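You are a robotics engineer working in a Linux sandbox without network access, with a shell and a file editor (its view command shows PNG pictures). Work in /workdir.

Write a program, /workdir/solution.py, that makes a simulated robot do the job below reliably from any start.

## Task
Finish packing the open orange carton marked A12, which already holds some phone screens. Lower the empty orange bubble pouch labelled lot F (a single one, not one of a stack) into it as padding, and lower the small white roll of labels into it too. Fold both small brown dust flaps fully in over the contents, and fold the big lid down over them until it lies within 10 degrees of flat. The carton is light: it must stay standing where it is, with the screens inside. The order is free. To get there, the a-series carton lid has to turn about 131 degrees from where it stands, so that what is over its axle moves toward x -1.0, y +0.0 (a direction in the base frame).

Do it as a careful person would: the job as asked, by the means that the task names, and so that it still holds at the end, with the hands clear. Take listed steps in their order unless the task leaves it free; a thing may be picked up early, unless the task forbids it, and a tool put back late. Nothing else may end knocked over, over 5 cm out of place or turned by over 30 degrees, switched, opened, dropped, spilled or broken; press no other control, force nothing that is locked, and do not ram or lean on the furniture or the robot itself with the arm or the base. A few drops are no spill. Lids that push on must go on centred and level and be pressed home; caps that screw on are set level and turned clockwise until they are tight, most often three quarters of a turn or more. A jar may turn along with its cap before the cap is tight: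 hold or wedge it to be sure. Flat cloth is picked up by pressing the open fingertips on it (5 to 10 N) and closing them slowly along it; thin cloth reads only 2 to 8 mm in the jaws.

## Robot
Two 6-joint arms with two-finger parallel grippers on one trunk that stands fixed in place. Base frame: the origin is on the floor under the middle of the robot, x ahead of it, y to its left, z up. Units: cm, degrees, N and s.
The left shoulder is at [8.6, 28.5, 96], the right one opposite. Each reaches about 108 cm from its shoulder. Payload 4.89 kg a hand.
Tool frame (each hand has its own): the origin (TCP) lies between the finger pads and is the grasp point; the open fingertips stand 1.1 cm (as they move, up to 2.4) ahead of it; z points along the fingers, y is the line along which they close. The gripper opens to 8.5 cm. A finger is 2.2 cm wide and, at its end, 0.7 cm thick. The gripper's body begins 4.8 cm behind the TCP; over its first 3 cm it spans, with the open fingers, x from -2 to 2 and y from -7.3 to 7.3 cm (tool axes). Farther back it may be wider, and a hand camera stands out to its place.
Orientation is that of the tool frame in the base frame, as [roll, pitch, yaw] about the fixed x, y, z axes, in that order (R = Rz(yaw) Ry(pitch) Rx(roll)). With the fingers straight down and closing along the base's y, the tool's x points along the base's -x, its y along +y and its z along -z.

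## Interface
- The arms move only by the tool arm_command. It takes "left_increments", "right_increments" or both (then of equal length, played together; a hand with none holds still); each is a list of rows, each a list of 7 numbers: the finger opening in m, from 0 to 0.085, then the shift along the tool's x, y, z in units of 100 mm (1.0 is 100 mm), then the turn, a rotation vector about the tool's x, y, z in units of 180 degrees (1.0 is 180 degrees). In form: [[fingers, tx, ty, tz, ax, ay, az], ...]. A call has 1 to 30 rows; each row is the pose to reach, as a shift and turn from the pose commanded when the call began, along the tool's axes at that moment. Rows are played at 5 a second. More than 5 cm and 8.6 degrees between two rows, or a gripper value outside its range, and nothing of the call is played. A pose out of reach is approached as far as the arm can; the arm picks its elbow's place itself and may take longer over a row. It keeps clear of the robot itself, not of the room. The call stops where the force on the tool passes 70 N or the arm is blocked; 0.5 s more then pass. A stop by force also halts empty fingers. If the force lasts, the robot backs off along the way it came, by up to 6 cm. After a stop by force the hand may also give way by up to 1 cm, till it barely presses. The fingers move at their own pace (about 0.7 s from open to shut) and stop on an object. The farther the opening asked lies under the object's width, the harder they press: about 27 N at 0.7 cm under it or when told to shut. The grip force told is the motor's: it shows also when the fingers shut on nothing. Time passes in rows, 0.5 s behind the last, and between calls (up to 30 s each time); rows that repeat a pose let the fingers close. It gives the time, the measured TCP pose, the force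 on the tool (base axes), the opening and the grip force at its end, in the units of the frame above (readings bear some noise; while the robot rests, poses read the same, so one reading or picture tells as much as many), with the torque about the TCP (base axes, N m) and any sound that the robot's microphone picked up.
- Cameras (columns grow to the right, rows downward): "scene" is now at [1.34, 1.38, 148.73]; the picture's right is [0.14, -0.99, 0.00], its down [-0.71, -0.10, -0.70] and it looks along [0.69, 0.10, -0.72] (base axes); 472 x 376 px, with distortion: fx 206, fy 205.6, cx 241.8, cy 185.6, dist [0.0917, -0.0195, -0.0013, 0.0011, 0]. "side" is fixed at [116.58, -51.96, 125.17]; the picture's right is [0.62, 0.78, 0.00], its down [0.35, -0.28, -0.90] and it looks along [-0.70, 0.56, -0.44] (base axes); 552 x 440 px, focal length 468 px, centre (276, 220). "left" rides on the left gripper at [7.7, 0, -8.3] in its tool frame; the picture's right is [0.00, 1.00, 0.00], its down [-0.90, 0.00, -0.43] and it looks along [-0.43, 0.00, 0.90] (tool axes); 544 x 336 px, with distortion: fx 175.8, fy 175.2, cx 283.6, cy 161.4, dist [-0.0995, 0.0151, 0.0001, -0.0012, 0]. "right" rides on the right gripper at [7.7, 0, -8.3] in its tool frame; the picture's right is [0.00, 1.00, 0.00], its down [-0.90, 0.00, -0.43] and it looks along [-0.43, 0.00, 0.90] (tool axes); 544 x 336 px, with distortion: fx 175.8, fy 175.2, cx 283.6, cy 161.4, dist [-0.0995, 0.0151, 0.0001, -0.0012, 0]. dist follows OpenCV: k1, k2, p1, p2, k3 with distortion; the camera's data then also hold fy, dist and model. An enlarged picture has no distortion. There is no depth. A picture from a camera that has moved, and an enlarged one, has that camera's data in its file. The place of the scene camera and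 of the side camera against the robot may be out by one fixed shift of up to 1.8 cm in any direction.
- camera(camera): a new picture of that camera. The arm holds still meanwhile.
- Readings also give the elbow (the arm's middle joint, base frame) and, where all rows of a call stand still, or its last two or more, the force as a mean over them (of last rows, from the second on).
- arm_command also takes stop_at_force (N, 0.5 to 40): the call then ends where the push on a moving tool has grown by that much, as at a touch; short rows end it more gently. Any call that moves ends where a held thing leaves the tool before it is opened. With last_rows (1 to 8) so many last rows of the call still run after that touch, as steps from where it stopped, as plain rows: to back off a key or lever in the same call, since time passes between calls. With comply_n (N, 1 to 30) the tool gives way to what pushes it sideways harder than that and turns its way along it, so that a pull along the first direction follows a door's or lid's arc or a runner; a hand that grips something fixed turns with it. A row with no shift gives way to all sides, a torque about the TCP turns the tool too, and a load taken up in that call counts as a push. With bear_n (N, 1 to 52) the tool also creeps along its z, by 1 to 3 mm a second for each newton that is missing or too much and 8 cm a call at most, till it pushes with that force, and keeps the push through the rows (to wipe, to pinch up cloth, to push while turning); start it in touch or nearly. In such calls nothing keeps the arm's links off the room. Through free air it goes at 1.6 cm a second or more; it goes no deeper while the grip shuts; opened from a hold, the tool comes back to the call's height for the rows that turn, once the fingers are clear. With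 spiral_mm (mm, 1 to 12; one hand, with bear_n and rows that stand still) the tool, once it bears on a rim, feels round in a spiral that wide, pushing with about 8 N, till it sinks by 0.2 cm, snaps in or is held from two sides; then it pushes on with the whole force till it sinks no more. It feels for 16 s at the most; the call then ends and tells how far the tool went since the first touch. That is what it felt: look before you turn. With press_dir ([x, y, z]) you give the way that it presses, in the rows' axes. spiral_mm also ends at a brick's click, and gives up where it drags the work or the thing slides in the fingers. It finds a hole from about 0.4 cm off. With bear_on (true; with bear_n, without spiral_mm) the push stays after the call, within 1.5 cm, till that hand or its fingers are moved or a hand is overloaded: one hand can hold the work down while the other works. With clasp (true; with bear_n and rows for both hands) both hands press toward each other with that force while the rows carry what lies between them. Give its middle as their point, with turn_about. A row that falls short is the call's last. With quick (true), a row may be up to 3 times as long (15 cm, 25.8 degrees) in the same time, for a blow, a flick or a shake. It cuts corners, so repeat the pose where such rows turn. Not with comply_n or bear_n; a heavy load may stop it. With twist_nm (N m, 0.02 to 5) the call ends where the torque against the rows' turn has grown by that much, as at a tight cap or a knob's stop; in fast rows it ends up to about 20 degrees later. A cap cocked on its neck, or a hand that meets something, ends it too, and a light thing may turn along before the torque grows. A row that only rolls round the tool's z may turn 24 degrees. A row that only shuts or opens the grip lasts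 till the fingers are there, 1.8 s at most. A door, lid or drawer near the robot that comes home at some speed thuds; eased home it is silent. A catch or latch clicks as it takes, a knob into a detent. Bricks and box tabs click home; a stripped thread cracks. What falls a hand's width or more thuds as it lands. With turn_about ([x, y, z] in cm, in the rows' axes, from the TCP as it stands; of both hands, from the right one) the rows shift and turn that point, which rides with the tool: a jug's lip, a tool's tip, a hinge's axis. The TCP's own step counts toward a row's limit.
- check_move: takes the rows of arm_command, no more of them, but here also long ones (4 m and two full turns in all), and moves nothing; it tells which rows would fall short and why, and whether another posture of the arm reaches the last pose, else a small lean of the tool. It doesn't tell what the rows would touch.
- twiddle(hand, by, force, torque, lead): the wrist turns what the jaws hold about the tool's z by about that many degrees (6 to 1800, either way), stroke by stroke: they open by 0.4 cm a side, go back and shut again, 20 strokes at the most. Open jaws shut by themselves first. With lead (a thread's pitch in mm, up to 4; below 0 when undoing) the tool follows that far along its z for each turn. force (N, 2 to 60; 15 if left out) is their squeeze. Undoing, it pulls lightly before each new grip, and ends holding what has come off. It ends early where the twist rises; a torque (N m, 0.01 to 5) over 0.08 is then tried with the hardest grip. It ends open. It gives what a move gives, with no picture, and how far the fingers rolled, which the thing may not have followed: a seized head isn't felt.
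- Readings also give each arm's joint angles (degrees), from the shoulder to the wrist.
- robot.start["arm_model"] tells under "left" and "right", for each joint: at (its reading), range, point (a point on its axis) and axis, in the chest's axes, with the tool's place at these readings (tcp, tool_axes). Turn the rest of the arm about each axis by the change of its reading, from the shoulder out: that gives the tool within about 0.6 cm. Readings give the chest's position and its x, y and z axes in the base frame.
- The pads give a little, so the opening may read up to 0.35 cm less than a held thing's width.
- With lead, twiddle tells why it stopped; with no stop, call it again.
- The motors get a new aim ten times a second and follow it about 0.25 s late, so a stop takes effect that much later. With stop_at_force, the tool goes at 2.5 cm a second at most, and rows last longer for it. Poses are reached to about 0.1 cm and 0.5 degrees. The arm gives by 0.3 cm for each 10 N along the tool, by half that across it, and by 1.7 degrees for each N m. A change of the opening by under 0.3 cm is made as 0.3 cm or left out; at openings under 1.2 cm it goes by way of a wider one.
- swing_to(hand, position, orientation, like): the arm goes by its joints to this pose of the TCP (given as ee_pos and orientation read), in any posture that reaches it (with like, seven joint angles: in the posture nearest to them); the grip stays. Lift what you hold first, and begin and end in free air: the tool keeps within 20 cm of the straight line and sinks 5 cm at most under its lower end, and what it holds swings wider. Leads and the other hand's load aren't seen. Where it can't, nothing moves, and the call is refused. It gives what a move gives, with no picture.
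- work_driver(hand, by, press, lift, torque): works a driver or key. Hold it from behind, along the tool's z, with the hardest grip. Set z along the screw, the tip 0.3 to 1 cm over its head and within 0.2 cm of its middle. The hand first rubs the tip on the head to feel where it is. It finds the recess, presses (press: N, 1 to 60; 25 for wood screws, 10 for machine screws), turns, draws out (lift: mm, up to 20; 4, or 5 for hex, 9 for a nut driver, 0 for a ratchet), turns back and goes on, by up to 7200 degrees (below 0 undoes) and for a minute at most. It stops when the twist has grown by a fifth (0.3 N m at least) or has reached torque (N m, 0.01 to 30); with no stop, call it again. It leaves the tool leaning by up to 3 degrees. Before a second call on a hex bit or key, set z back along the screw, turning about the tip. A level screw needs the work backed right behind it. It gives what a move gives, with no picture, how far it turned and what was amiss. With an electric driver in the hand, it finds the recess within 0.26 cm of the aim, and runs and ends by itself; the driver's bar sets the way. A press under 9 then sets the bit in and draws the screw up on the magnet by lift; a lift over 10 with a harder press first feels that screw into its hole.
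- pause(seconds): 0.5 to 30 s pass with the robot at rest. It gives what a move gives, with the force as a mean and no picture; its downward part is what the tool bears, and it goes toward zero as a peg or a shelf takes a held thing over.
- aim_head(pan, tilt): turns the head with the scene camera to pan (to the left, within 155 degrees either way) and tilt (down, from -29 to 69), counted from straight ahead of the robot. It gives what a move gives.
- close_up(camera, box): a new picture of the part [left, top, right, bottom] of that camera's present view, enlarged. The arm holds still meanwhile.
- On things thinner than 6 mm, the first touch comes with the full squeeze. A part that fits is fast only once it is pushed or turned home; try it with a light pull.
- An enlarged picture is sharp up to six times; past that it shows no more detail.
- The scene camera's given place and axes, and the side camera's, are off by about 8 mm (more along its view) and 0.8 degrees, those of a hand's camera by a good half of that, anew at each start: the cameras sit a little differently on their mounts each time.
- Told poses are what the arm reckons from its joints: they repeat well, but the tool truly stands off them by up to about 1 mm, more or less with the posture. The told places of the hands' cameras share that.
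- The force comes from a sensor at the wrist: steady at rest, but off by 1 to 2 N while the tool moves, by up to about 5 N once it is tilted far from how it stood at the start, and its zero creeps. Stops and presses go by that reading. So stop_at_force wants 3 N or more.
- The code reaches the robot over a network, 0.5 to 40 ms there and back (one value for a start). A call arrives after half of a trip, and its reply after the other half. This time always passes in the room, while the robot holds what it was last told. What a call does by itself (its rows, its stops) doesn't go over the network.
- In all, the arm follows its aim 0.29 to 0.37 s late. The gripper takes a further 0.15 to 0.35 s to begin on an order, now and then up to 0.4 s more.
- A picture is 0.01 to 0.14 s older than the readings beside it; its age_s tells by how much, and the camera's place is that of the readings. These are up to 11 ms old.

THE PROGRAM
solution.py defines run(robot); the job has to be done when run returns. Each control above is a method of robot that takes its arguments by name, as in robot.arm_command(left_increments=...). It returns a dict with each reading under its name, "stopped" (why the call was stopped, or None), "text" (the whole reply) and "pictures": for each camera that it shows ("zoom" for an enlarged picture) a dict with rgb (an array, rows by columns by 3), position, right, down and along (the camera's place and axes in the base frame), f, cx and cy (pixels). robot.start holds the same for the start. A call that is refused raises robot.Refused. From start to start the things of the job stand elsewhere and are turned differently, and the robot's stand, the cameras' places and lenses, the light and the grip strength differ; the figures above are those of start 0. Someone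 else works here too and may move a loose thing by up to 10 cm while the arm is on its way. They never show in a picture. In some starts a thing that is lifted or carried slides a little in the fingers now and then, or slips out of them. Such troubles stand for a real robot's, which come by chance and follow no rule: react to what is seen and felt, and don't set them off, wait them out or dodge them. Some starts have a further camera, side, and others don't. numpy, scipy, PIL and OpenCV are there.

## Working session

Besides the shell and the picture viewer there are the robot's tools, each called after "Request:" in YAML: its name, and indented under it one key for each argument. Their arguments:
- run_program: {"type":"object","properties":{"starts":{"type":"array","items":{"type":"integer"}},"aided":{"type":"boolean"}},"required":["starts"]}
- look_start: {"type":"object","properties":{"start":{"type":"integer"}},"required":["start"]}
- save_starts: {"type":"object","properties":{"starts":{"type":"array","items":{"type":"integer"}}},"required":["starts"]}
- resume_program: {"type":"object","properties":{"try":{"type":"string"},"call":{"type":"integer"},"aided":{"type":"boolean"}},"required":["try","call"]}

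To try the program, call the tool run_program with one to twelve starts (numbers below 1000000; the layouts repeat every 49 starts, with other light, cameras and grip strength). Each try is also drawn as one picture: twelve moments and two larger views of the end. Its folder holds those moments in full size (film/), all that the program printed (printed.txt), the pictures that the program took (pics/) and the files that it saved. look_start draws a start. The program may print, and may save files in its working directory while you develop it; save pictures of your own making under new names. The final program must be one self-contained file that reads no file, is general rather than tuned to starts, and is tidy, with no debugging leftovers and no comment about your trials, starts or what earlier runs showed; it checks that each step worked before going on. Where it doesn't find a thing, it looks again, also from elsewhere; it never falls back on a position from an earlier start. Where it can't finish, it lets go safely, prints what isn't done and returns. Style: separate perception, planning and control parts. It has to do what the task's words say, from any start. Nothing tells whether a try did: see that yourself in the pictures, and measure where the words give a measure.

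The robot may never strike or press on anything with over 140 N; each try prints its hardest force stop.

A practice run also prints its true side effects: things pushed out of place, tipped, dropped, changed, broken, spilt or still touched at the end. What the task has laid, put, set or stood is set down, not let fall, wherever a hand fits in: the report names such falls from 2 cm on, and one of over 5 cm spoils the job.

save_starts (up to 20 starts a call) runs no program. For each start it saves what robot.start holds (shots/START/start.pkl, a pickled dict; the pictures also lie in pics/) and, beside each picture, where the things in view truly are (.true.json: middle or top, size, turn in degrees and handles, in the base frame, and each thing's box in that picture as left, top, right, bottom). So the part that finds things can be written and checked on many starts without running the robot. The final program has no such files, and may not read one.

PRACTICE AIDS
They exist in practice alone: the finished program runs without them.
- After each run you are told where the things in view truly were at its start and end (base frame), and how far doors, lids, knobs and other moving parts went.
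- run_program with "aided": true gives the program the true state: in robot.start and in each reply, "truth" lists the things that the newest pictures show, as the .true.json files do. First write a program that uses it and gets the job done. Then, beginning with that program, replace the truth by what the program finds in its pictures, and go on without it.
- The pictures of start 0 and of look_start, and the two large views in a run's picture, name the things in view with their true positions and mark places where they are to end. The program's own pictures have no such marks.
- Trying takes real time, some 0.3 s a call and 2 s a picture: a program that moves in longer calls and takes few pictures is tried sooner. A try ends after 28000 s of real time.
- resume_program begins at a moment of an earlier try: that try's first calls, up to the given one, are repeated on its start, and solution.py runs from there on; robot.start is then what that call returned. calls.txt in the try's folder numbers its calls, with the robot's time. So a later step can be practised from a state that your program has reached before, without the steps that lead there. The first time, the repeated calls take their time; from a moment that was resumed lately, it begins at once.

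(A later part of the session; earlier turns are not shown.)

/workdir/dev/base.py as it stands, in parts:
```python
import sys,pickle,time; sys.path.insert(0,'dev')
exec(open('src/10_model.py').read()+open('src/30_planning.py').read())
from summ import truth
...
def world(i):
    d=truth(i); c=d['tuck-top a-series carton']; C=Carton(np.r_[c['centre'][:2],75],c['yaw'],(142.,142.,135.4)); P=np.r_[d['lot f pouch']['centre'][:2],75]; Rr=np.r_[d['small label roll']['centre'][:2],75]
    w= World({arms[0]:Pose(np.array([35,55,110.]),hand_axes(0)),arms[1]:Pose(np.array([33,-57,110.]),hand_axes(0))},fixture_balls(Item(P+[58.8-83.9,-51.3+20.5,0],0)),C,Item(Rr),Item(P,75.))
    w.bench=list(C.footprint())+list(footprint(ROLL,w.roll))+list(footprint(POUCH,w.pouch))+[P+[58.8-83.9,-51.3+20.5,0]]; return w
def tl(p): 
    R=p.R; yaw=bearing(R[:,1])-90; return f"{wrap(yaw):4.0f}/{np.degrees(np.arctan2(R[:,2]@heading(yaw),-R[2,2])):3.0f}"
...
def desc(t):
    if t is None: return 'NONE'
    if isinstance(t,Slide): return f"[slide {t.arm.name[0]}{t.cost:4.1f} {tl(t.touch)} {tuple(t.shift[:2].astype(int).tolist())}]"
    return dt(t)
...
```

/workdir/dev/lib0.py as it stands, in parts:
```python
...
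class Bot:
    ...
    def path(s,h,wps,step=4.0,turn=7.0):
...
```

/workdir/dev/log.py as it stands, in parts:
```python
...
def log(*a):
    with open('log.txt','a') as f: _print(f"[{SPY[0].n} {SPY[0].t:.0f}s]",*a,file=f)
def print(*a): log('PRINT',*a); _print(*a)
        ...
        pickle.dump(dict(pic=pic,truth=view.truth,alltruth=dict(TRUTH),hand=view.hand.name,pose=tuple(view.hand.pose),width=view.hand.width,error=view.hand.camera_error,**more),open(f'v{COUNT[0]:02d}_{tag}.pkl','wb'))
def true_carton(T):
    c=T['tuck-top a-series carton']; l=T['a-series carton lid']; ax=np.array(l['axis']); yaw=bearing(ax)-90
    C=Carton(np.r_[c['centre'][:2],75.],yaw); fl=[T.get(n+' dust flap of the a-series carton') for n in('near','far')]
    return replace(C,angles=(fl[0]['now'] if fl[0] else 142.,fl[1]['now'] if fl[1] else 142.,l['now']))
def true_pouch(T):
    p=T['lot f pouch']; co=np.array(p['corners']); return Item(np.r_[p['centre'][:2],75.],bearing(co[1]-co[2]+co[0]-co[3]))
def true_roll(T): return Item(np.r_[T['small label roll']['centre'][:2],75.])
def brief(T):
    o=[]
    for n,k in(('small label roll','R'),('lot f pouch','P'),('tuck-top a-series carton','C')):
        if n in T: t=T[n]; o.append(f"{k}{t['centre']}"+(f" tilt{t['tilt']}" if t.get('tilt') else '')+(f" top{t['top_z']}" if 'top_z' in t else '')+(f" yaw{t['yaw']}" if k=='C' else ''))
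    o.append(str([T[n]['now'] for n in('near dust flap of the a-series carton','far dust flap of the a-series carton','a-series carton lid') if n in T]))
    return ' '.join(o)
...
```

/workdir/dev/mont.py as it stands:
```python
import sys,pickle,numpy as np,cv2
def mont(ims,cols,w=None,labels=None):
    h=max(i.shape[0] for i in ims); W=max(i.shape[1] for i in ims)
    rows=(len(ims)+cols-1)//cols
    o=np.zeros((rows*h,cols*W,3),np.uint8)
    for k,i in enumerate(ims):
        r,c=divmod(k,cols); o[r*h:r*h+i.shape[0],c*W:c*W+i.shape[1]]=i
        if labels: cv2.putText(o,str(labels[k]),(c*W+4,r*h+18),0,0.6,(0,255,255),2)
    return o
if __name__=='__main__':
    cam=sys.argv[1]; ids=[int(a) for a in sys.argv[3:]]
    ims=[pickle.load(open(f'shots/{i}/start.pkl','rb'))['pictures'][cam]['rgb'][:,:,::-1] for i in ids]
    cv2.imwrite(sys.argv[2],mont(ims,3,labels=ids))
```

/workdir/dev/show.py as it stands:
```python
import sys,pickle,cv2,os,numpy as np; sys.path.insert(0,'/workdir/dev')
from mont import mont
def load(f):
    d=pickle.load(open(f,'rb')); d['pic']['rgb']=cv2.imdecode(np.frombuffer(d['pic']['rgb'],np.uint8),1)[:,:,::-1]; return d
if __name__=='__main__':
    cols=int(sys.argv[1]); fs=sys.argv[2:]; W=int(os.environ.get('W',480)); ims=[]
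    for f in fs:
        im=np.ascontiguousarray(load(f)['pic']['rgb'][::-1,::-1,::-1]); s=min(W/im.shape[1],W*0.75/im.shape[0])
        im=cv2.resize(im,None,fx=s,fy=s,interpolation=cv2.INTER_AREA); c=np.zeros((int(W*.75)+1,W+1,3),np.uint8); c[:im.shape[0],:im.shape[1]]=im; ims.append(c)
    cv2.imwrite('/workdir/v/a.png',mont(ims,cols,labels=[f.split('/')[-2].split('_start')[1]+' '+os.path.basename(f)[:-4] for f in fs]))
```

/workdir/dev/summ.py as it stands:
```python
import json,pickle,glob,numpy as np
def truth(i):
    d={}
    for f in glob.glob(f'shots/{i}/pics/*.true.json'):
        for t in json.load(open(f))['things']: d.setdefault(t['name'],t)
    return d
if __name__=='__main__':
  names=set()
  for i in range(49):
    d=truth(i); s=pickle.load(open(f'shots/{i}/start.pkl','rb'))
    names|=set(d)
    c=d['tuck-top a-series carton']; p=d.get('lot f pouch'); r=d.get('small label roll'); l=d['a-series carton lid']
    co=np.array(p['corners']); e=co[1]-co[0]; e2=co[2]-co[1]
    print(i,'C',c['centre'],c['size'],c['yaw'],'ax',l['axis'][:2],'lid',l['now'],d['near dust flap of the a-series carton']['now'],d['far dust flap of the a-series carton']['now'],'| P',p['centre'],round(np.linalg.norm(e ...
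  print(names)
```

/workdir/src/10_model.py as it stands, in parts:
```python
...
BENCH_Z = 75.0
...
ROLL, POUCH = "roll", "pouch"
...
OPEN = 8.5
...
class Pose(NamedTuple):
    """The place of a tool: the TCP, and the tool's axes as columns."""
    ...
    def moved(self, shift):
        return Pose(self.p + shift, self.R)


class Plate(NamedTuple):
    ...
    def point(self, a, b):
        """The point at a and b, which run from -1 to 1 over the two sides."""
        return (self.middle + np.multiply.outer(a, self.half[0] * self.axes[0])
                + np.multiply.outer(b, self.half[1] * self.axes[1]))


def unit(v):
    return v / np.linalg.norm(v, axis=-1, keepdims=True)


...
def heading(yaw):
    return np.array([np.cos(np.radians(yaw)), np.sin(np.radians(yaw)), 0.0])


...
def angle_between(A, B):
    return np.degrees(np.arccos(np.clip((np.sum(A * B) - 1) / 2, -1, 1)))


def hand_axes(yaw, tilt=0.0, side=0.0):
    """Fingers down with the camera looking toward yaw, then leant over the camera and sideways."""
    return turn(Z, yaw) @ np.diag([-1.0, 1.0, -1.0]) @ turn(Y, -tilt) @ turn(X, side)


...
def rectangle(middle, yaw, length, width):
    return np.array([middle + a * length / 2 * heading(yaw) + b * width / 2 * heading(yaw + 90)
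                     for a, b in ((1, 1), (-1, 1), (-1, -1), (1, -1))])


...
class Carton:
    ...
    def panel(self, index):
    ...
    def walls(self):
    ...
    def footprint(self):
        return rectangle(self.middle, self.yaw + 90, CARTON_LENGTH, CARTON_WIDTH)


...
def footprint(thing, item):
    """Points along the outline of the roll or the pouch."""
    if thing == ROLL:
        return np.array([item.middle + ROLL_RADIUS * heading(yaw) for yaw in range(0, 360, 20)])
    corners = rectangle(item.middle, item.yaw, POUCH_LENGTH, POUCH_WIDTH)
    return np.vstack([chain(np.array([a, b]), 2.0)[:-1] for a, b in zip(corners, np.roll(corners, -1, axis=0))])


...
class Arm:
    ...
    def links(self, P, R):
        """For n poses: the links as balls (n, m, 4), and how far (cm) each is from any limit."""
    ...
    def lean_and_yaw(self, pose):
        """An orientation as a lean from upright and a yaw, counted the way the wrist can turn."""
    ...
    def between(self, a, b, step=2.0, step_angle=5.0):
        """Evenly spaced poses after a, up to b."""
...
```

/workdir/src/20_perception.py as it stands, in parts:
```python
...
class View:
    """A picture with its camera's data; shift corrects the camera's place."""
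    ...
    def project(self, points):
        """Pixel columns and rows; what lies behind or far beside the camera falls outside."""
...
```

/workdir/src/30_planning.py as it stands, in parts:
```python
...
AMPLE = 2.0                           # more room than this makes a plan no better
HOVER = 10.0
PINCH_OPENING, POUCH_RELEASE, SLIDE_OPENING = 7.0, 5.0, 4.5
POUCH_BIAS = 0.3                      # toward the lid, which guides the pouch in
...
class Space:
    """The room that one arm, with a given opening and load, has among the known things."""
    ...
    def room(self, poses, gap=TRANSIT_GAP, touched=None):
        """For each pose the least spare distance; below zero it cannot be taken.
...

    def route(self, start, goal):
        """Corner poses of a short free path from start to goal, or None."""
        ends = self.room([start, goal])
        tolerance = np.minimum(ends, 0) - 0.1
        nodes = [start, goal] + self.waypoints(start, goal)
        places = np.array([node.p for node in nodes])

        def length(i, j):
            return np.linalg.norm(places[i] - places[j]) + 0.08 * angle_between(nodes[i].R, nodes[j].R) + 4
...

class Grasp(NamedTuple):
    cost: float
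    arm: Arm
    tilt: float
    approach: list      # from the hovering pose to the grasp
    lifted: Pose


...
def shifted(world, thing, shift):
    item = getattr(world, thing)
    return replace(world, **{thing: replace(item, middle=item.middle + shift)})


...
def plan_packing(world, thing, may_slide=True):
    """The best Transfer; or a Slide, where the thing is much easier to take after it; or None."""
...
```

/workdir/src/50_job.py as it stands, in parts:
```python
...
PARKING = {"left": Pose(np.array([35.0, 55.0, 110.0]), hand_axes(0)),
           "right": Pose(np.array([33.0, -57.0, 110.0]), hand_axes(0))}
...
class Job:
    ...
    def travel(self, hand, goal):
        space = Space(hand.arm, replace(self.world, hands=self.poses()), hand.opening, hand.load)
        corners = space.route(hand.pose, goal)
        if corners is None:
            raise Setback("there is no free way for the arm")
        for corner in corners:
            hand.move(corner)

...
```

```bash
cd /workdir; sed -n 4,22p runs/017_start96/log.txt | cut -c1-210; echo; tail -n 8 runs/017_start44/log.txt | cut -c1-200; for s in 45 53 62 140 57 179; do echo == $s; grep -E "STOP|SOUND|plan|\] roll|\] pouch" runs/017_start$s/log.txt | cut -c1-110; done
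```

```text
[11 18s] plan roll left 2.2 [ 74.1 -26.7  77.4] -40/15/0 > [80.  15.  78.9] 0/15/0
[14 24s] roll R[74.1, -26.7, 76.8] P[88.9, -15.5, 75.4] top75.8 C[80.0, 15.0, 80.1] yaw0.0 [142.1, 142.1, 135.4]
[16 28s]  feel left False [ 71.68 -24.74  77.38] goal [ 71.65 -24.64  77.4 ] F [-1.6 -0.2 -0.6] w 8.51
[17 30s]  feel left False [ 74.06 -26.7   77.35] goal [ 74.1 -26.7  77.4] F [-0.7  0.  -0.6] w 8.51
[18 32s]  fingers left 7.1 -> 7.83 [-0.6 -0.1 -0.7]
[19 34s] STOP stopped in row 3 (left hand): the held thing left the tool; the commanded pose is now the measured one
[19 34s] PRINT Setback in lowering the label roll into the carton: stopped in row 3 (left hand): the held thing left the tool; the commanded pose is now the measured one.
[23 40s] plan roll left 0.2 [ 73.6 -26.2  77.4] -40/15/0 > [80.  15.  78.9] 0/15/0
[26 44s] roll R[73.6, -26.2, 76.8] P[88.9, -15.5, 75.4] top75.8 C[80.0, 15.0, 80.1] yaw0.0 [142.1, 142.1, 135.4]
[28 49s]  feel left False [ 71.1  -24.19  77.34] goal [ 71.15 -24.14  77.4 ] F [-0.7 -0.2  0.1] w 8.51
[29 51s]  feel left False [ 73.56 -26.2   77.37] goal [ 73.6 -26.2  77.4] F [-0.7 -0.4 -0.6] w 8.51
[30 52s]  fingers left 7.1 -> 7.77 [-0.9 -1.  -0.3]
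[34 65s]  feel left True [80.01 14.98 78.82] goal [80.  15.  77.9] F [-1.1  0.1  0.8] w 7.77
[39 72s] carton R[80.1, 15.0, 78.2] P[88.9, -15.5, 75.4] top75.8 C[80.0, 15.0, 80.1] yaw0.0 [142.1, 142.1, 135.4]
[39 72s] plan pouch slide right 1.2 [ 88.61 -15.33  78.2 ] -30/35/0 [-6.  0.]
[43 86s] pouch R[80.1, 15.0, 78.2] P[88.9, -15.5, 75.4] top75.8 C[80.0, 15.0, 80.1] yaw0.0 [142.1, 142.1, 135.4]
[46 92s]  feel right True [ 88.63 -15.28  77.83] goal [ 88.61 -15.33  77.  ] F [-0.5  0.6  4.1] w 4.51
[47 94s]  bear right [ 82.64 -15.29  77.8 ] [0.3 1.3 5.2] 4.51
[48 96s] plan pouch left 0.0 [ 83.37 -15.62  77.69] -15/20/0 > [80.51 15.   83.53] 0/20/0

[39 84s] PRINT Setback in lowering the pouch into the carton: there is no free way for the arm.
[39 84s] plan pouch slide right 2.2 [ 87.93 -25.57  78.1 ] 105/45/0 [-0. -9.]
[39 84s] PRINT Setback in lowering the pouch into the carton: there is no free way for the arm.
[39 84s] plan pouch slide right 2.2 [ 87.93 -25.57  78.1 ] 105/45/0 [-0. -9.]
[39 84s] PRINT Setback in lowering the pouch into the carton: there is no free way for the arm.
[39 84s] plan pouch slide right 2.2 [ 87.93 -25.57  78.1 ] 105/45/0 [-0. -9.]
[39 84s] PRINT Setback in lowering the pouch into the carton: there is no free way for the arm.
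[39 84s] PRINT Not done: lowering the pouch into the carton; folding in the first dust flap; folding in the second dust flap; folding down the lid.
== 45
[11 20s] plan roll left 3.8 [ 65.6 -26.4  77.4] -40/5/0 > [77.2 15.9 78.9] -179/5/0
[14 26s] roll R[65.6, -26.4, 76.8] P[83.9, -20.5, 75.4] top75.8 C[77.2, 15.9, 80.1] yaw-179.0 [142.1, 142.1, 1
[27 56s] plan pouch slide right 1.2 [ 83.52 -20.12  78.16] -45/40/0 [-9.  0.]
[32 72s] pouch R[77.3, 15.9, 78.2] P[83.9, -20.5, 75.4] top75.8 C[77.2, 15.9, 80.1] yaw-180.0 [142.1, 142.1, 1
[37 82s] plan pouch left 1.0 [ 75.37 -20.62  77.69] 165/-20/0 > [76.69 15.89 83.53] 1/-20/0
[42 98s] pouch R[77.3, 15.9, 78.2] P[74.9, -20.5, 75.4] top75.8 C[77.2, 15.9, 80.1] yaw-180.0 [142.1, 142.1, 1
== 53
[11 17s] plan roll slide left 0.0 [68.4   1.1  80.76] -180/0/0 [ 0. -6.]
[15 30s] roll R[68.4, 1.1, 76.8] P[88.9, -25.5, 75.4] top75.8 C[80.0, 5.0, 80.1] yaw0.0 [142.1, 142.1, 135.4]
[20 37s] plan roll right 0.2 [68.4 -4.9 77.4] 20/5/0 > [80.   5.  78.9] 0/5/0
[24 51s] roll R[68.5, -3.8, 76.8] P[88.9, -25.5, 75.4] top75.8 C[80.0, 5.0, 80.1] yaw0.0 [142.1, 142.1, 135.4]
[24 51s] plan roll right 0.2 [68.5 -3.8 77.4] 40/10/0 > [80.   5.  78.9] 0/10/0
[27 53s] roll R[68.5, -3.8, 76.8] P[88.9, -25.5, 75.4] top75.8 C[80.0, 5.0, 80.1] yaw0.0 [142.1, 142.1, 135.4]
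[41 80s] plan pouch slide right 1.2 [ 88.43 -25.23  78.16] -30/40/0 [-9.  6.]
[44 88s] pouch R[80.1, 4.9, 78.2] P[88.9, -25.5, 75.4] top75.8 C[80.0, 5.0, 80.1] yaw0.0 [142.1, 142.1, 135.5]
[49 99s] plan pouch right 0.2 [ 80.37 -19.62  77.69] -15/20/0 > [80.51  5.   83.53] 0/20/0
[53 103s] pouch R[80.1, 4.9, 78.2] P[79.9, -19.7, 75.4] top75.8 C[80.0, 5.0, 80.1] yaw0.0 [142.1, 142.1, 135.5
== 62
[11 19s] plan roll right 0.0 [63.  -5.3 77.4] 20/10/0 > [75.  15.  78.9] 0/10/0
[15 31s] roll R[63.0, -5.3, 76.8] P[83.9, -15.5, 75.4] top75.8 C[75.0, 15.0, 80.1] yaw0.0 [142.1, 142.1, 135.4
[29 60s] plan pouch left 2.2 [ 84.37 -15.62  77.69] -15/20/0 > [75.51 15.   83.53] 0/20/0
[35 77s] pouch R[75.2, 15.0, 78.2] P[83.9, -15.5, 75.4] top75.8 C[75.0, 15.0, 80.1] yaw0.0 [142.1, 142.1, 135.
== 140
[11 17s] plan roll left 2.9 [ 76.7 -25.2  77.4] -40/20/0 > [80.  10.  78.9] 0/15/0
[14 21s] roll R[76.7, -25.2, 76.8] P[88.9, -20.5, 75.4] top75.8 C[80.0, 10.0, 80.1] yaw0.0 [142.1, 142.1, 135.
[28 49s] plan pouch slide right 1.2 [ 88.61 -20.33  78.2 ] -30/35/0 [-6.  6.]
[32 65s] pouch R[79.8, 10.0, 78.2] P[88.9, -20.5, 75.4] top75.8 C[80.0, 10.0, 80.1] yaw0.0 [142.1, 142.1, 135.
[37 74s] plan pouch left 0.0 [ 83.37 -14.62  77.69] -15/20/0 > [80.51 10.   83.53] 0/20/0
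[43 91s] pouch R[79.8, 10.0, 78.2] P[82.7, -14.4, 75.4] top75.8 C[80.0, 10.0, 80.1] yaw0.0 [142.1, 142.1, 135.
== 57
[11 17s] plan roll right 3.1 [ 75.7 -30.2  77.4] -20/20/0 > [80.  10.  78.9] 0/15/0
[15 28s] roll R[75.7, -30.2, 76.8] P[88.9, -20.5, 75.4] top75.8 C[80.0, 10.0, 80.1] yaw0.0 [142.1, 142.1, 135.
[28 56s] plan pouch slide right 1.2 [ 88.61 -20.33  78.2 ] -30/35/0 [-6.  6.]
[31 63s] pouch R[80.0, 9.9, 78.2] P[88.9, -20.5, 75.4] top75.8 C[80.0, 10.0, 80.1] yaw0.0 [142.1, 142.1, 135.4
[36 73s] plan pouch left 0.0 [ 83.37 -14.62  77.69] -15/20/0 > [80.51 10.   83.53] 0/20/0
[42 89s] pouch R[80.0, 9.9, 78.2] P[82.6, -14.3, 75.4] top75.8 C[80.0, 10.0, 80.1] yaw0.0 [142.1, 142.1, 135.4
== 179
[11 17s] plan roll right 0.1 [ 65.5 -12.7  77.4] 20/10/0 > [70.  10.  78.9] 0/10/0
[15 29s] roll R[65.5, -12.7, 76.8] P[78.9, -20.5, 75.4] top75.8 C[70.0, 10.0, 80.1] yaw0.0 [142.1, 142.1, 135.
[29 58s] plan pouch left 0.5 [ 79.37 -20.62  77.69] -15/20/0 > [70.51 10.   83.53] 0/20/0
[35 76s] pouch R[70.0, 10.0, 78.2] P[78.9, -20.5, 75.4] top75.8 C[70.0, 10.0, 80.1] yaw0.0 [142.1, 142.1, 135.
```

```bash
cd /workdir && cat > dev/d44c.py <<'E'
exec(open('dev/base.py').read())
w=world(44); w.roll=None
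t=plan_packing(w,POUCH); print(desc(t), t.hover.p)
sp=Space(arms[1],w,OPEN); start=w.hands[arms[1]]
print(sp.room([t.hover]), Space(arms[1],w,SLIDE_OPENING).room([t.hover]))
L,_=arms[1].links(t.hover.p[None],t.hover.R[None]); print(L[0][[7,10,13,16,19,25,31,35]])
def rrt(sp,start,goal,seed=0):
    rng=np.random.default_rng(seed); arm=sp.arm
    def vec(p): l,y=arm.lean_and_yaw(p); return np.r_[p.p,np.degrees(l[:2])*0.3,y*0.12]
    def pose(v): return Pose(v[:3],Rotation.from_rotvec(np.radians([*v[3:5]/0.3,0])).as_matrix()@hand_axes(v[5]/0.12))
    ends=sp.room([start,goal]); tol=np.minimum(ends,0)-0.1
    trees=[[(start,vec(start),None)],[(goal,vec(goal),None)]]
    def grow(tree,target):
        v=vec(target); i=np.argmin([np.linalg.norm(n[1]-v) for n in tree]); path=arm.between(tree[i][0],target)
        near = np.array([[np.linalg.norm(p.p - end.p) < 6 for end in (start, goal)] for p in path])
        ok=sp.room(path)>=(near*tol).min(1); k=len(path) if ok.all() else np.argmin(ok)
        if k==0: return None
        tree.append((path[k-1],vec(path[k-1]),i)); return k==len(path)
    for it in range(3000):
        a,b=trees[it%2],trees[1-it%2]
        v=a[rng.integers(len(a))][1]+rng.normal(size=6)*7
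        if grow(a,pose(v)) is not None and grow(b,a[-1][0]): 
            out=[]
            for tr in trees:
                o=[];i=len(tr)-1
                while i is not None: o.append(tr[i][0]); i=tr[i][2]
                out.append(o)
            return it,out[0][::-1]+out[1][1:]
    return None,[]
for seed in range(3):
    t0=time.time(); it,path=rrt(sp,start,t.hover,seed); print(it,len(path),time.time()-t0)
for p in path: print(p.p,tl(p))
E
python3 dev/d44c.py
```

```text
[slide r 2.2  105/ 45 (0, -9)] [ 87.9 -25.6  88.1]
[3.1] [3.1]Traceback (most recent call last):
  File "/workdir/dev/d44c.py", line 6, in <module>
    L,_=arms[1].links(t.hover.p[None],t.hover.R[None]); print(L[0][[7,10,13,16,19,25,31,35]])
                                                              ~~~~^^^^^^^^^^^^^^^^^^^^^^^^^^
IndexError: index 35 is out of bounds for axis 0 with size 35
```

```bash
cd /workdir && sed -i 's/25,31,35\]/25,31,34]/' dev/d44c.py && python3 dev/d44c.py
```

```text
[slide r 2.2  105/ 45 (0, -9)] [ 87.9 -25.6  88.1]
[3.1] [3.1]
[[ 43.  -47.9 116.    4.4]
 [ 52.5 -49.4 114.3   4.4]
 [ 62.1 -50.9 112.5   4.4]
 [ 71.6 -52.4 110.7   4.4]
 [ 81.1 -53.9 109.    4.4]
 [ 83.2 -40.7 109.    4.2]
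 [ 92.7 -43.5 106.6   4.1]
 [ 91.1 -37.3 100.3   4.1]]
62 13 0.559185266494751
62 13 0.5986950397491455
49 11 0.42899417877197266
[ 33. -57. 110.]    0/  0
[ 34.3 -60.7 107.1]   58/-71
[ 47.4 -68.5  97.9]   15/-31
[ 59.1 -63.1  98.2]   10/-36
[ 72.9 -61.7  90.4]   24/ 17
[ 94.7 -51.   90. ]   73/ 33
[ 84.1 -35.7  89.3]   21/ 36
[ 80.9 -36.2  88.3]   75/ 19
[ 77.  -32.9  91. ]  102/ 30
[ 78.5 -31.8  91.5]  101/ 29
[ 87.9 -25.6  88.1]  105/ 45
```

```bash
cd /workdir && python3 - <<'E'
s=open('src/30_planning.py').read()
a=s.index("    def route(self"); b=s.index("class Grasp(")
s=s[:a].rstrip()+'''


class Router:
    """Finds a free path for one arm between two poses, as its corners."""

    def __init__(self, space, start, goal):
        self.space, self.arm, self.start, self.goal = space, space.arm, start, goal
        self.tolerance = np.minimum(space.room([start, goal]), 0) - 0.1
        behind = min(start.p[0], goal.p[0]) - 3 if len(space.load) else AIRSPACE[0, 0]
        self.airspace = np.array([[behind, *AIRSPACE[0, 1:]], AIRSPACE[1]])

    def route(self):
        return self.by_waypoints() or self.by_trees()

    def free_part(self, a, b):
        """The poses from a toward b that can be taken, and whether they reach b."""
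        path = self.arm.between(a, b)
        near = np.array([[np.linalg.norm(pose.p - end.p) < 6 for end in (self.start, self.goal)] for pose in path])
        free = self.space.room(path) >= (near * self.tolerance).min(axis=1)
        return (path, True) if free.all() else (path[:np.argmin(free)], False)

    def waypoints(self):
        ends = self.start, self.goal
        shifts = [Z * rise - X * back for rise in (0, 5, 10, 16) for back in (0, 8)][1:]
        poses = [end.moved(shift) for end in ends for shift in shifts]
        poses += [end.moved(-end.R[:, 2] * back) for end in ends for back in (5, 10)]
        halfway = self.arm.between(*ends)
        turns = [self.start.R, self.goal.R, halfway[len(halfway) // 2].R, hand_axes(0)]
        poses += [Pose(np.array([x, y, z], float), R) for x in (40, 52, 62, 72) for y in range(-45, 46, 15)
                  for z in (97, 107) for R in turns]
        return [pose for pose, room in zip(poses, self.space.room(poses))
                if room > 0.3 and pose.p[0] > self.airspace[0, 0]]

    def by_waypoints(self):
        """A short path over set waypoints (A*), or None."""
        nodes = [self.start, self.goal] + self.waypoints()

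        def length(i, j):
            return np.linalg.norm(nodes[i].p - nodes[j].p) + 0.08 * angle_between(nodes[i].R, nodes[j].R) + 4

        to_go = [0 if i == 1 else length(i, 1) for i in range(len(nodes))]
        paths, queue, tries = {}, [(to_go[0], 0.0, 0, None)], 0
        while queue and 1 not in paths and tries < 1000:
            _, spent, node, parent = heapq.heappop(queue)
            tries += node not in paths
            if node in paths or parent is not None and not self.free_part(nodes[parent], nodes[node])[1]:
                continue
            paths[node] = [] if parent is None else paths[parent] + [nodes[node]]
            for other in set(range(len(nodes))) - set(paths):
                cost = spent + length(node, other)
                heapq.heappush(queue, (cost + 1.3 * to_go[other], cost, other, node))
        return paths.get(1)

    def by_trees(self):
        """A path through a narrow place, from random trees grown at both ends, or None."""
        random, scale = np.random.default_rng(0), np.array([1, 1, 1, 17, 17, 0.12])

        def spot(pose):
            lean, yaw = self.arm.lean_and_yaw(pose)
            return np.r_[pose.p, lean[:2], yaw] * scale

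        def grow(tree, target):
            path = min(tree, key=lambda branch, aim=spot(target): np.linalg.norm(branch[0] - aim))[1]
            part, whole = self.free_part(path[-1], target)
            if part:
                tree.append((spot(part[-1]), path + part[-1:]))
            return whole if part else None

        trees = [[(spot(end), [end])] for end in (self.start, self.goal)]
        for count in range(1500):
            tree, other = trees[count % 2], trees[1 - count % 2]
            *p, roll, pitch, yaw = (tree[random.integers(len(tree))][0] + random.normal(size=6) * 7) / scale
            R = Rotation.from_rotvec([roll, pitch, 0]).as_matrix() @ hand_axes(yaw)
            if grow(tree, Pose(np.clip(p, *self.airspace), R)) is not None and grow(other, tree[-1][1][-1]):
                return self.shortened(trees[0][-1][1] + trees[1][-1][1][-2::-1])
        return None

    def shortened(self, path):
        if len(path) == 1:
            return []
        skip = next((i for i in range(len(path) - 1, 1, -1) if self.free_part(path[0], path[i])[1]), 1)
        return [path[skip]] + self.shortened(path[skip:])


'''+s[b:]
s=s.replace("HOVER = 10.0\n","AIRSPACE = np.array([[25, -68, BENCH_Z + 13], [97, 60, BENCH_Z + 50]])    # for detours\nHOVER = 10.0\n")
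open('src/30_planning.py','w').write(s)
s=open('src/50_job.py').read()
s=s.replace("corners = space.route(hand.pose, goal)","corners = Router(space, hand.pose, goal).route()")
open('src/50_job.py','w').write(s)
E
cat > dev/d44c.py <<'E'
exec(open('dev/base.py').read())
w=world(44); w.roll=None; start=w.hands[arms[1]]
for k in range(3):
    t=plan_packing(w,POUCH); print(desc(t))
    goal=t.hover if isinstance(t,Slide) else t.grasp.approach[0]
    t0=time.time(); path=Router(Space(arms[1],w,OPEN),start,goal).route(); print(time.time()-t0)
    for p in path: print('  ',p.p,tl(p))
    if isinstance(t,Slide): start=t.touch.moved(t.shift+t.lift); w=shifted(w,POUCH,t.shift)
E
python3 dev/d44c.py
```

```text
[slide r 2.2  105/ 45 (0, -9)]
5.265611171722412
   [ 86.8 -50.6  94.9]  -31/-28
   [ 87.9 -25.6  88.1]  105/ 45
[slide r 4.7  -30/ 45 (-18, -3)]
16.617963075637817Traceback (most recent call last):
  File "/workdir/dev/d44c.py", line 7, in <module>
    for p in path: print('  ',p.p,tl(p))
             ^^^^
TypeError: 'NoneType' object is not iterable
```

```bash
cd /workdir && cat > dev/d44c.py <<'E'
exec(open('dev/base.py').read())
w=world(44); w.roll=None; start=park=w.hands[arms[1]]
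def R(a,b):
    t0=time.time(); path=Router(Space(arms[1],w,OPEN),a,b).route(); print(' ',round(time.time()-t0,1),path and [(p.p,tl(p)) for p in path]); return path
for k in range(3):
    t=plan_packing(w,POUCH); print(desc(t))
    goal=t.hover if isinstance(t,Slide) else t.grasp.approach[0]
    print(goal.p,Space(arms[1],w,OPEN).room([goal]))
    if not R(start,goal): R(start,park); R(park,goal)
    if isinstance(t,Slide): start=t.touch.moved(t.shift+t.lift); w=shifted(w,POUCH,t.shift)
E
python3 dev/d44c.py
```

```text
[slide r 2.2  105/ 45 (0, -9)]
[ 87.9 -25.6  88.1] [3.1]
  5.3 [(array([ 86.8, -50.6,  94.9]), ' -31/-28'), (array([ 87.9, -25.6,  88.1]), ' 105/ 45')]
[slide r 4.7  -30/ 45 (-18, -3)]
[ 81.  -29.9  85.2] [-0.]
  16.5 None
  6.2 [(array([ 59.6, -68. , 111.1]), '  32/ 32'), (array([ 33., -57., 110.]), '   0/  0')]
  0.1 [(array([ 73. , -29.9,  90.2]), ' -30/ 45'), (array([ 81. , -29.9,  85.2]), ' -30/ 45')]
r 5.9  165/-20>-180/-15/  0
[ 71.4 -32.6  87.7] [1.2]
  0.1 [(array([ 63.4, -32.6,  87.7]), ' 165/-20'), (array([ 71.4, -32.6,  87.7]), ' 165/-20')]
```

```bash
cd /workdir && python3 - <<'E'
s=open('src/50_job.py').read()
s=s.replace('''        corners = Router(space, hand.pose, goal).route()
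        if corners is None:
''','''        corners = Router(space, hand.pose, goal).route()
        if corners is None and not len(hand.load):
            out, back = (Router(space, *ends).route() for ends in (
                (hand.pose, PARKING[hand.name]), (PARKING[hand.name], goal)))
            corners = out and back and out + back
        if corners is None:
''')
open('src/50_job.py','w').write(s)
import sys,pickle,cv2,numpy as np; sys.path.insert(0,'dev')
from show import load
from mont import mont
ims=[load(f'runs/017_start{s}/v01_lamp.pkl')['pic']['rgb'] for s in (44,96)]+[pickle.load(open(f'shots/{i}/start.pkl','rb'))['pictures']['right']['rgb'] for i in (3,10)]
ims=[cv2.resize(np.ascontiguousarray(im[::-1,::-1,::-1]),None,fx=1.2,fy=1.2,interpolation=cv2.INTER_CUBIC) for im in ims]
cv2.imwrite('v/a.png',mont(ims,2))
E
```

```text
(no output)
```

View /workdir/v/a.png

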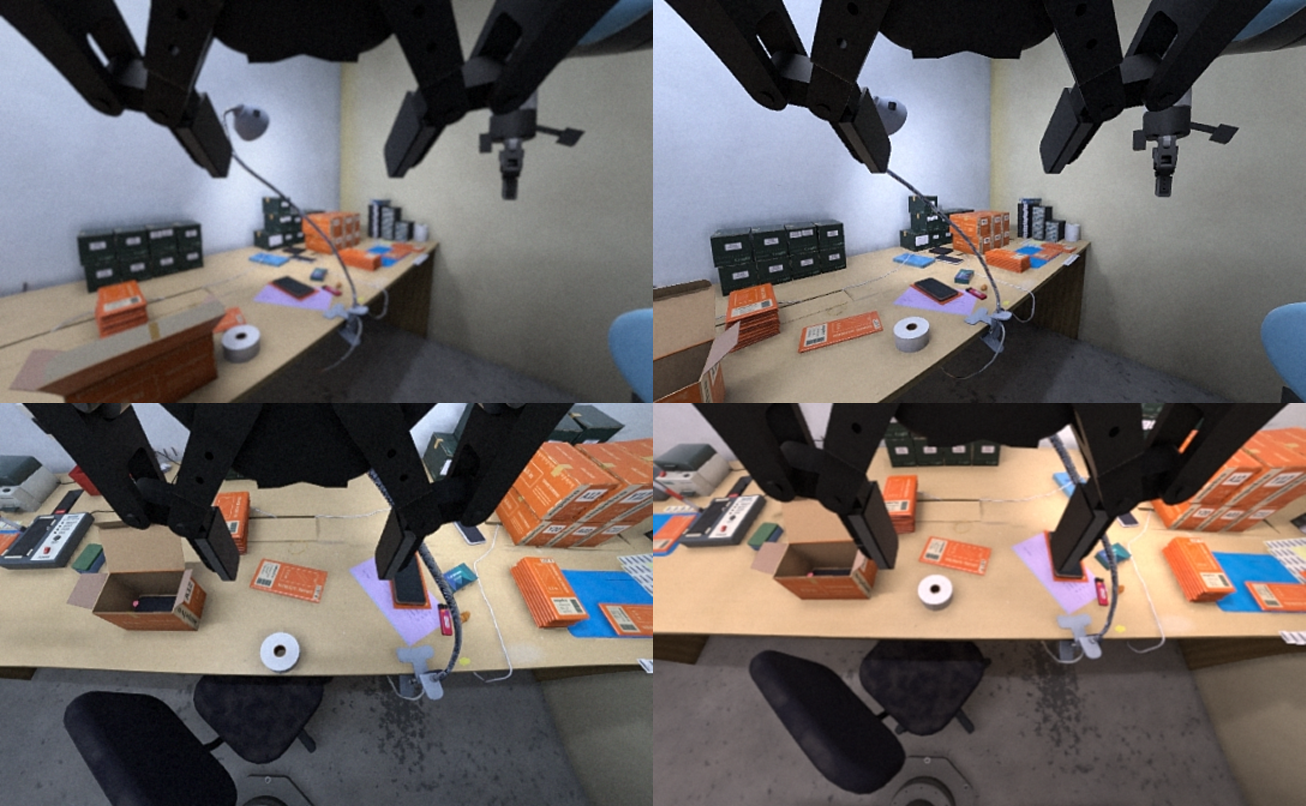

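```bash
cd /workdir && cat > dev/fing.py <<'E'
import sys,pickle,glob; sys.path.insert(0,'dev')
exec(open('src/10_model.py').read()+open('src/20_perception.py').read())
from show import load
from mont import mont
np.set_printoptions(precision=2,suppress=True,linewidth=170)
ims=[]
for f in ['runs/017_start96/v01_lamp.pkl','runs/017_start44/v01_lamp.pkl']:
    d=load(f); v=View(d['pic']); p,R=d['pose']; im=cv2.resize((255*(v.rgb/255.)**0.6).astype(np.uint8),None,fx=4,fy=4,interpolation=cv2.INTER_CUBIC)
    for s in(-1,1):
        P=np.array([[-1.1,4.25,-2.65],[-1.1,4.25,1.1],[1.1,4.25,1.1],[1.1,4.95,1.1],[1.1,4.95,-1.5]])*[1,s,1]
        q=(v.project(P@R.T+p)+0.5)*4-0.5; cv2.polylines(im,[np.int32(q*16)],False,(255,0,0),1,cv2.LINE_AA,4)
    ims.append(np.ascontiguousarray(im[4*170:4*300,4*140:4*430][::-1,::-1,::-1])); print(d['width'],v.focal,v.centre,v.dist)
cv2.imwrite('v/a.png',mont(ims,1))
E
python3 dev/fing.py
```

```text
8.51 [175.8 175.2] [283.6 161.4] [-0.1   0.02  0.   -0.    0.  ]
8.52 [175.8 175.2] [283.6 161.4] [-0.1   0.02  0.   -0.    0.  ]
```

View /workdir/v/a.png

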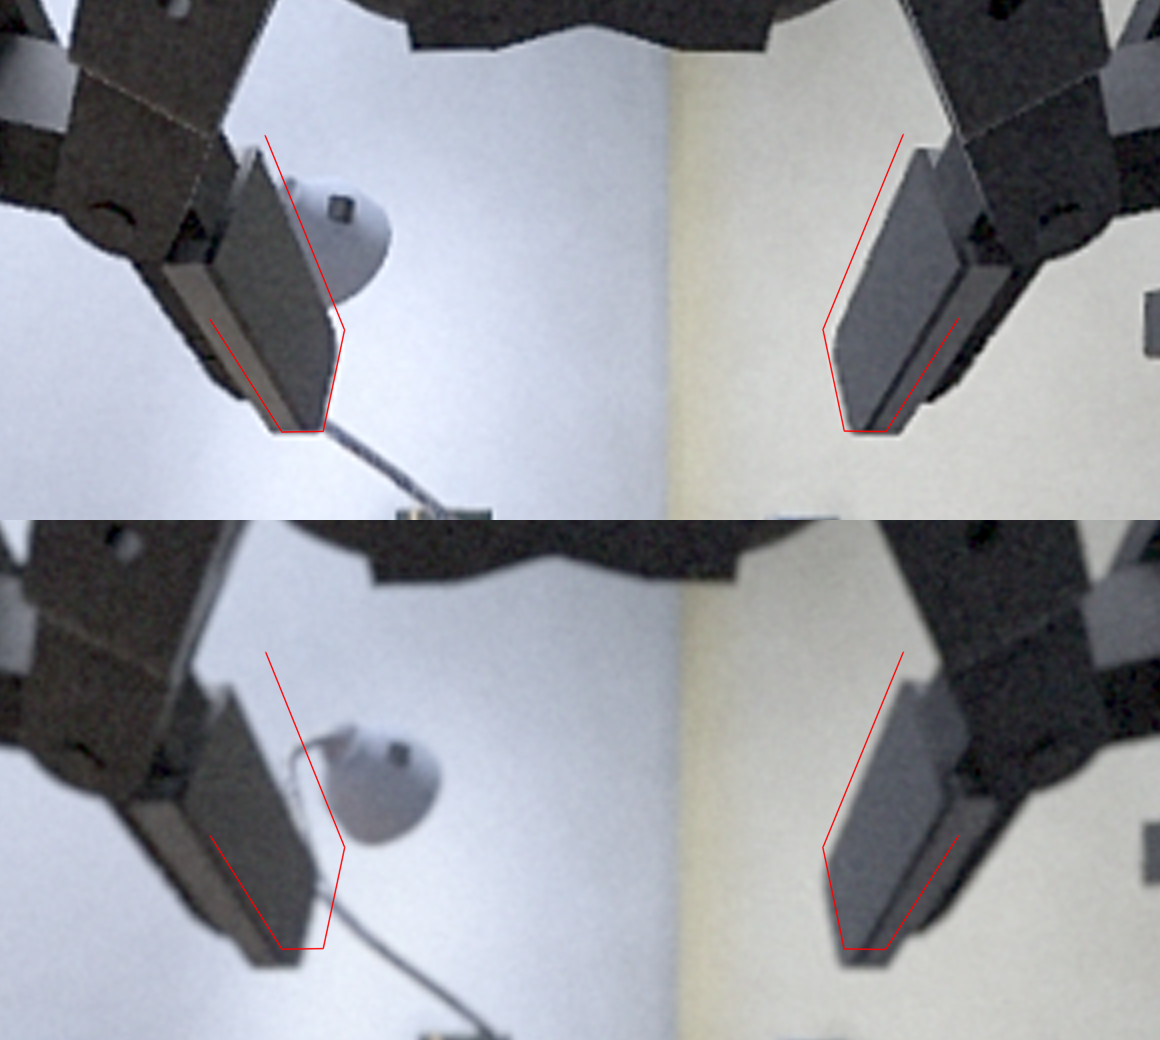

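```bash
cd /workdir && ls runs/01[5-7]_*/v*.pkl | sed 's/.*_//' | sort | uniq -c; W=330 python3 dev/show.py 4 runs/017_start{44,45,53,96}/v03_carton.pkl runs/017_start45/v0{4,5,6,7,8,9}_*.pkl runs/017_start45/v1*.pkl runs/017_start62/v{05,06,07}_*.pkl; python3 - <<'E'
import sys; sys.path.insert(0,'dev')
from show import load
d=load('runs/017_start45/v03_carton.pkl'); print({k:v for k,v in d['pic'].items() if k!='rgb'}, d['pic']['rgb'].shape)
E
```

```text
     14 bench.pkl
     75 carton.pkl
     15 lamp.pkl
     19 pouch.pkl
     24 roll.pkl
{'position': array([ 82.65,  18.96, 110.45]), 'right': array([ 4.993e-01, -8.664e-01,  5.000e-04]), 'down': array([-0.7763, -0.4472,  0.4443]), 'along': array([-0.3848, -0.2223, -0.8959]), 'f': 227.2, 'cx': 297.3, 'cy': 205.4, 'age_s': 0.036} (333, 544, 3)
```

View /workdir/v/a.png

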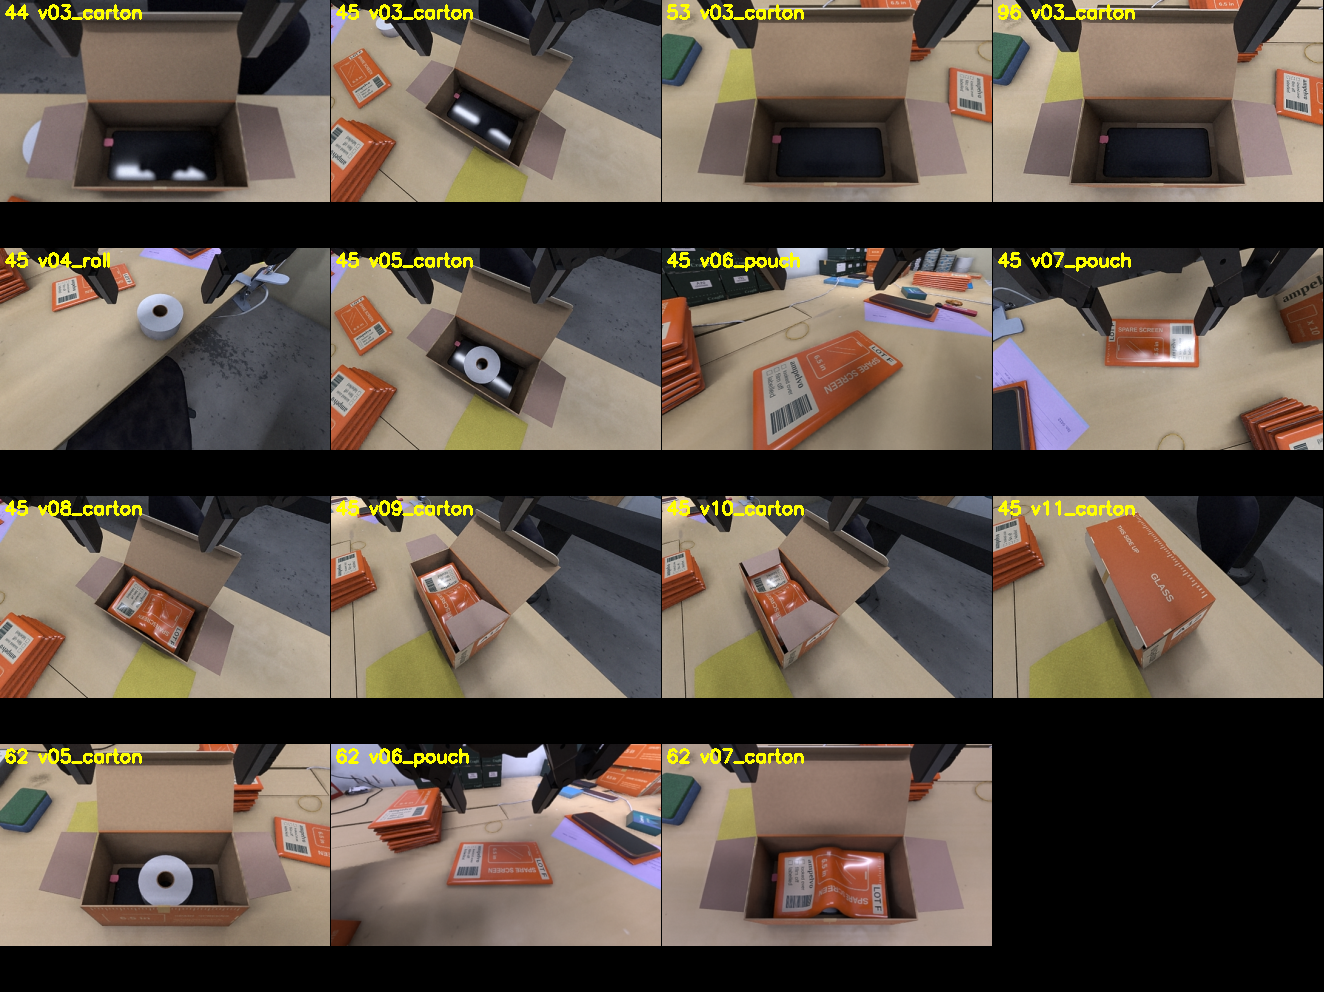

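```bash
cd /workdir && cat > dev/data.py <<'E'
import sys,pickle,glob,time,os; sys.path.insert(0,'dev')
exec(open('src/10_model.py').read()+open('src/20_perception.py').read())
from show import load
from mont import mont
from summ import truth as shot_truth
np.set_printoptions(precision=2,suppress=True,linewidth=170)
_l=open('dev/log.py').read(); exec(_l[_l.index('def true_carton'):_l.index('def brief')])
def files(tag,runs='*'): return sorted(glob.glob(f'runs/{runs}/v*_{tag}.pkl'))
def short(f): return f.split('/')[1].replace('_start','/')+'/'+os.path.basename(f)[1:3]
E
cat > dev/col.py <<'E'
exec(open('dev/data.py').read())
S={}
def add(n,v,P):
    q=v.project(np.array(P)); 
    if (q<0).any() or (q>=v.size-1).any(): return
    c=np.median(v.rgb[q[:,1].astype(int),q[:,0].astype(int)],axis=0)+1.; S.setdefault(n,[]).append([c.max(),c[1]/c[0],c[2]/c[0]])
for f in files('bench')+files('carton')+files('roll')+files('pouch'):
    d=load(f); v=View(d['pic']); T=d['truth']; A=d['alltruth']; C=true_carton(A); g=np.linspace(-.6,.6,4); ga,gb=[x.ravel() for x in np.meshgrid(g,g)]
    if 'small label roll' in T and ('roll' in f or 'bench' in f):
        r=true_roll(T).middle; ring=np.array([heading(a) for a in range(0,360,30)]); add('roll',v,r+Z*3.6+2.6*ring); add('core',v,r+Z*3.6+.5*ring); add('bench',v,r+8*ring)
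    if 'lot f pouch' in T and ('pouch' in f or 'bench' in f):
        p=true_pouch(T); add('pouch',v,footprint(POUCH,p)*.9+.1*p.middle+Z*.8)
    if ('v03' in f or 'bench' in f):
        for k,n in enumerate(('flap','flap','lid')):
            pl=C.panel(k); add(n+('_out' if (v.position-pl.middle)@pl.axes[2]>0 else '_in'),v,pl.point(ga,gb))
        add('inside',v,rectangle(C.middle+Z*10.3,C.yaw,8,17))
        for w in C.walls()[1:]:
            if unit(v.position-w.middle)@w.axes[2]>0.3: add('wall',v,w.point(ga,gb))
for n,a in S.items():
    a=np.array(a); print(f"{n:9s}{len(a):3d}",*[np.percentile(a[:,k],[0,10,50,90,100]) for k in range(3)])
E
python3 dev/col.py
```

```text
roll      38 [142.5  202.1  236.25 255.3  256.  ] [0.98 1.01 1.04 1.05 1.06] [1.05 1.11 1.16 1.2  1.21]
core      38 [ 16.    24.5   36.   130.65 176.5 ] [0.56 0.64 0.74 0.91 1.  ] [0.3  0.41 0.57 0.89 1.09]
bench     38 [ 48.5   94.6  166.25 190.95 207.  ] [0.64 0.83 0.9  0.92 0.96] [0.47 0.72 0.79 0.83 1.05]
pouch     32 [135.   142.15 167.   191.95 206.  ] [0.51 0.53 0.61 0.73 0.81] [0.31 0.39 0.47 0.66 0.76]
flap_in   56 [ 90.   110.25 156.75 176.5  186.5 ] [0.83 0.85 0.87 0.88 0.89] [0.8  0.83 0.85 0.88 0.89]
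lid_in    28 [118.   124.25 157.25 173.15 184.  ] [0.81 0.83 0.86 0.88 0.98] [0.67 0.71 0.73 0.76 0.93]
inside    28 [ 35.5   48.35  63.   107.7  142.5 ] [0.76 0.77 0.81 0.84 0.87] [0.52 0.62 0.66 0.71 0.74]
wall      12 [ 92.5   94.35 111.75 124.65 181.5 ] [0.51 0.51 0.54 0.7  0.88] [0.29 0.3  0.34 0.51 0.86]
```

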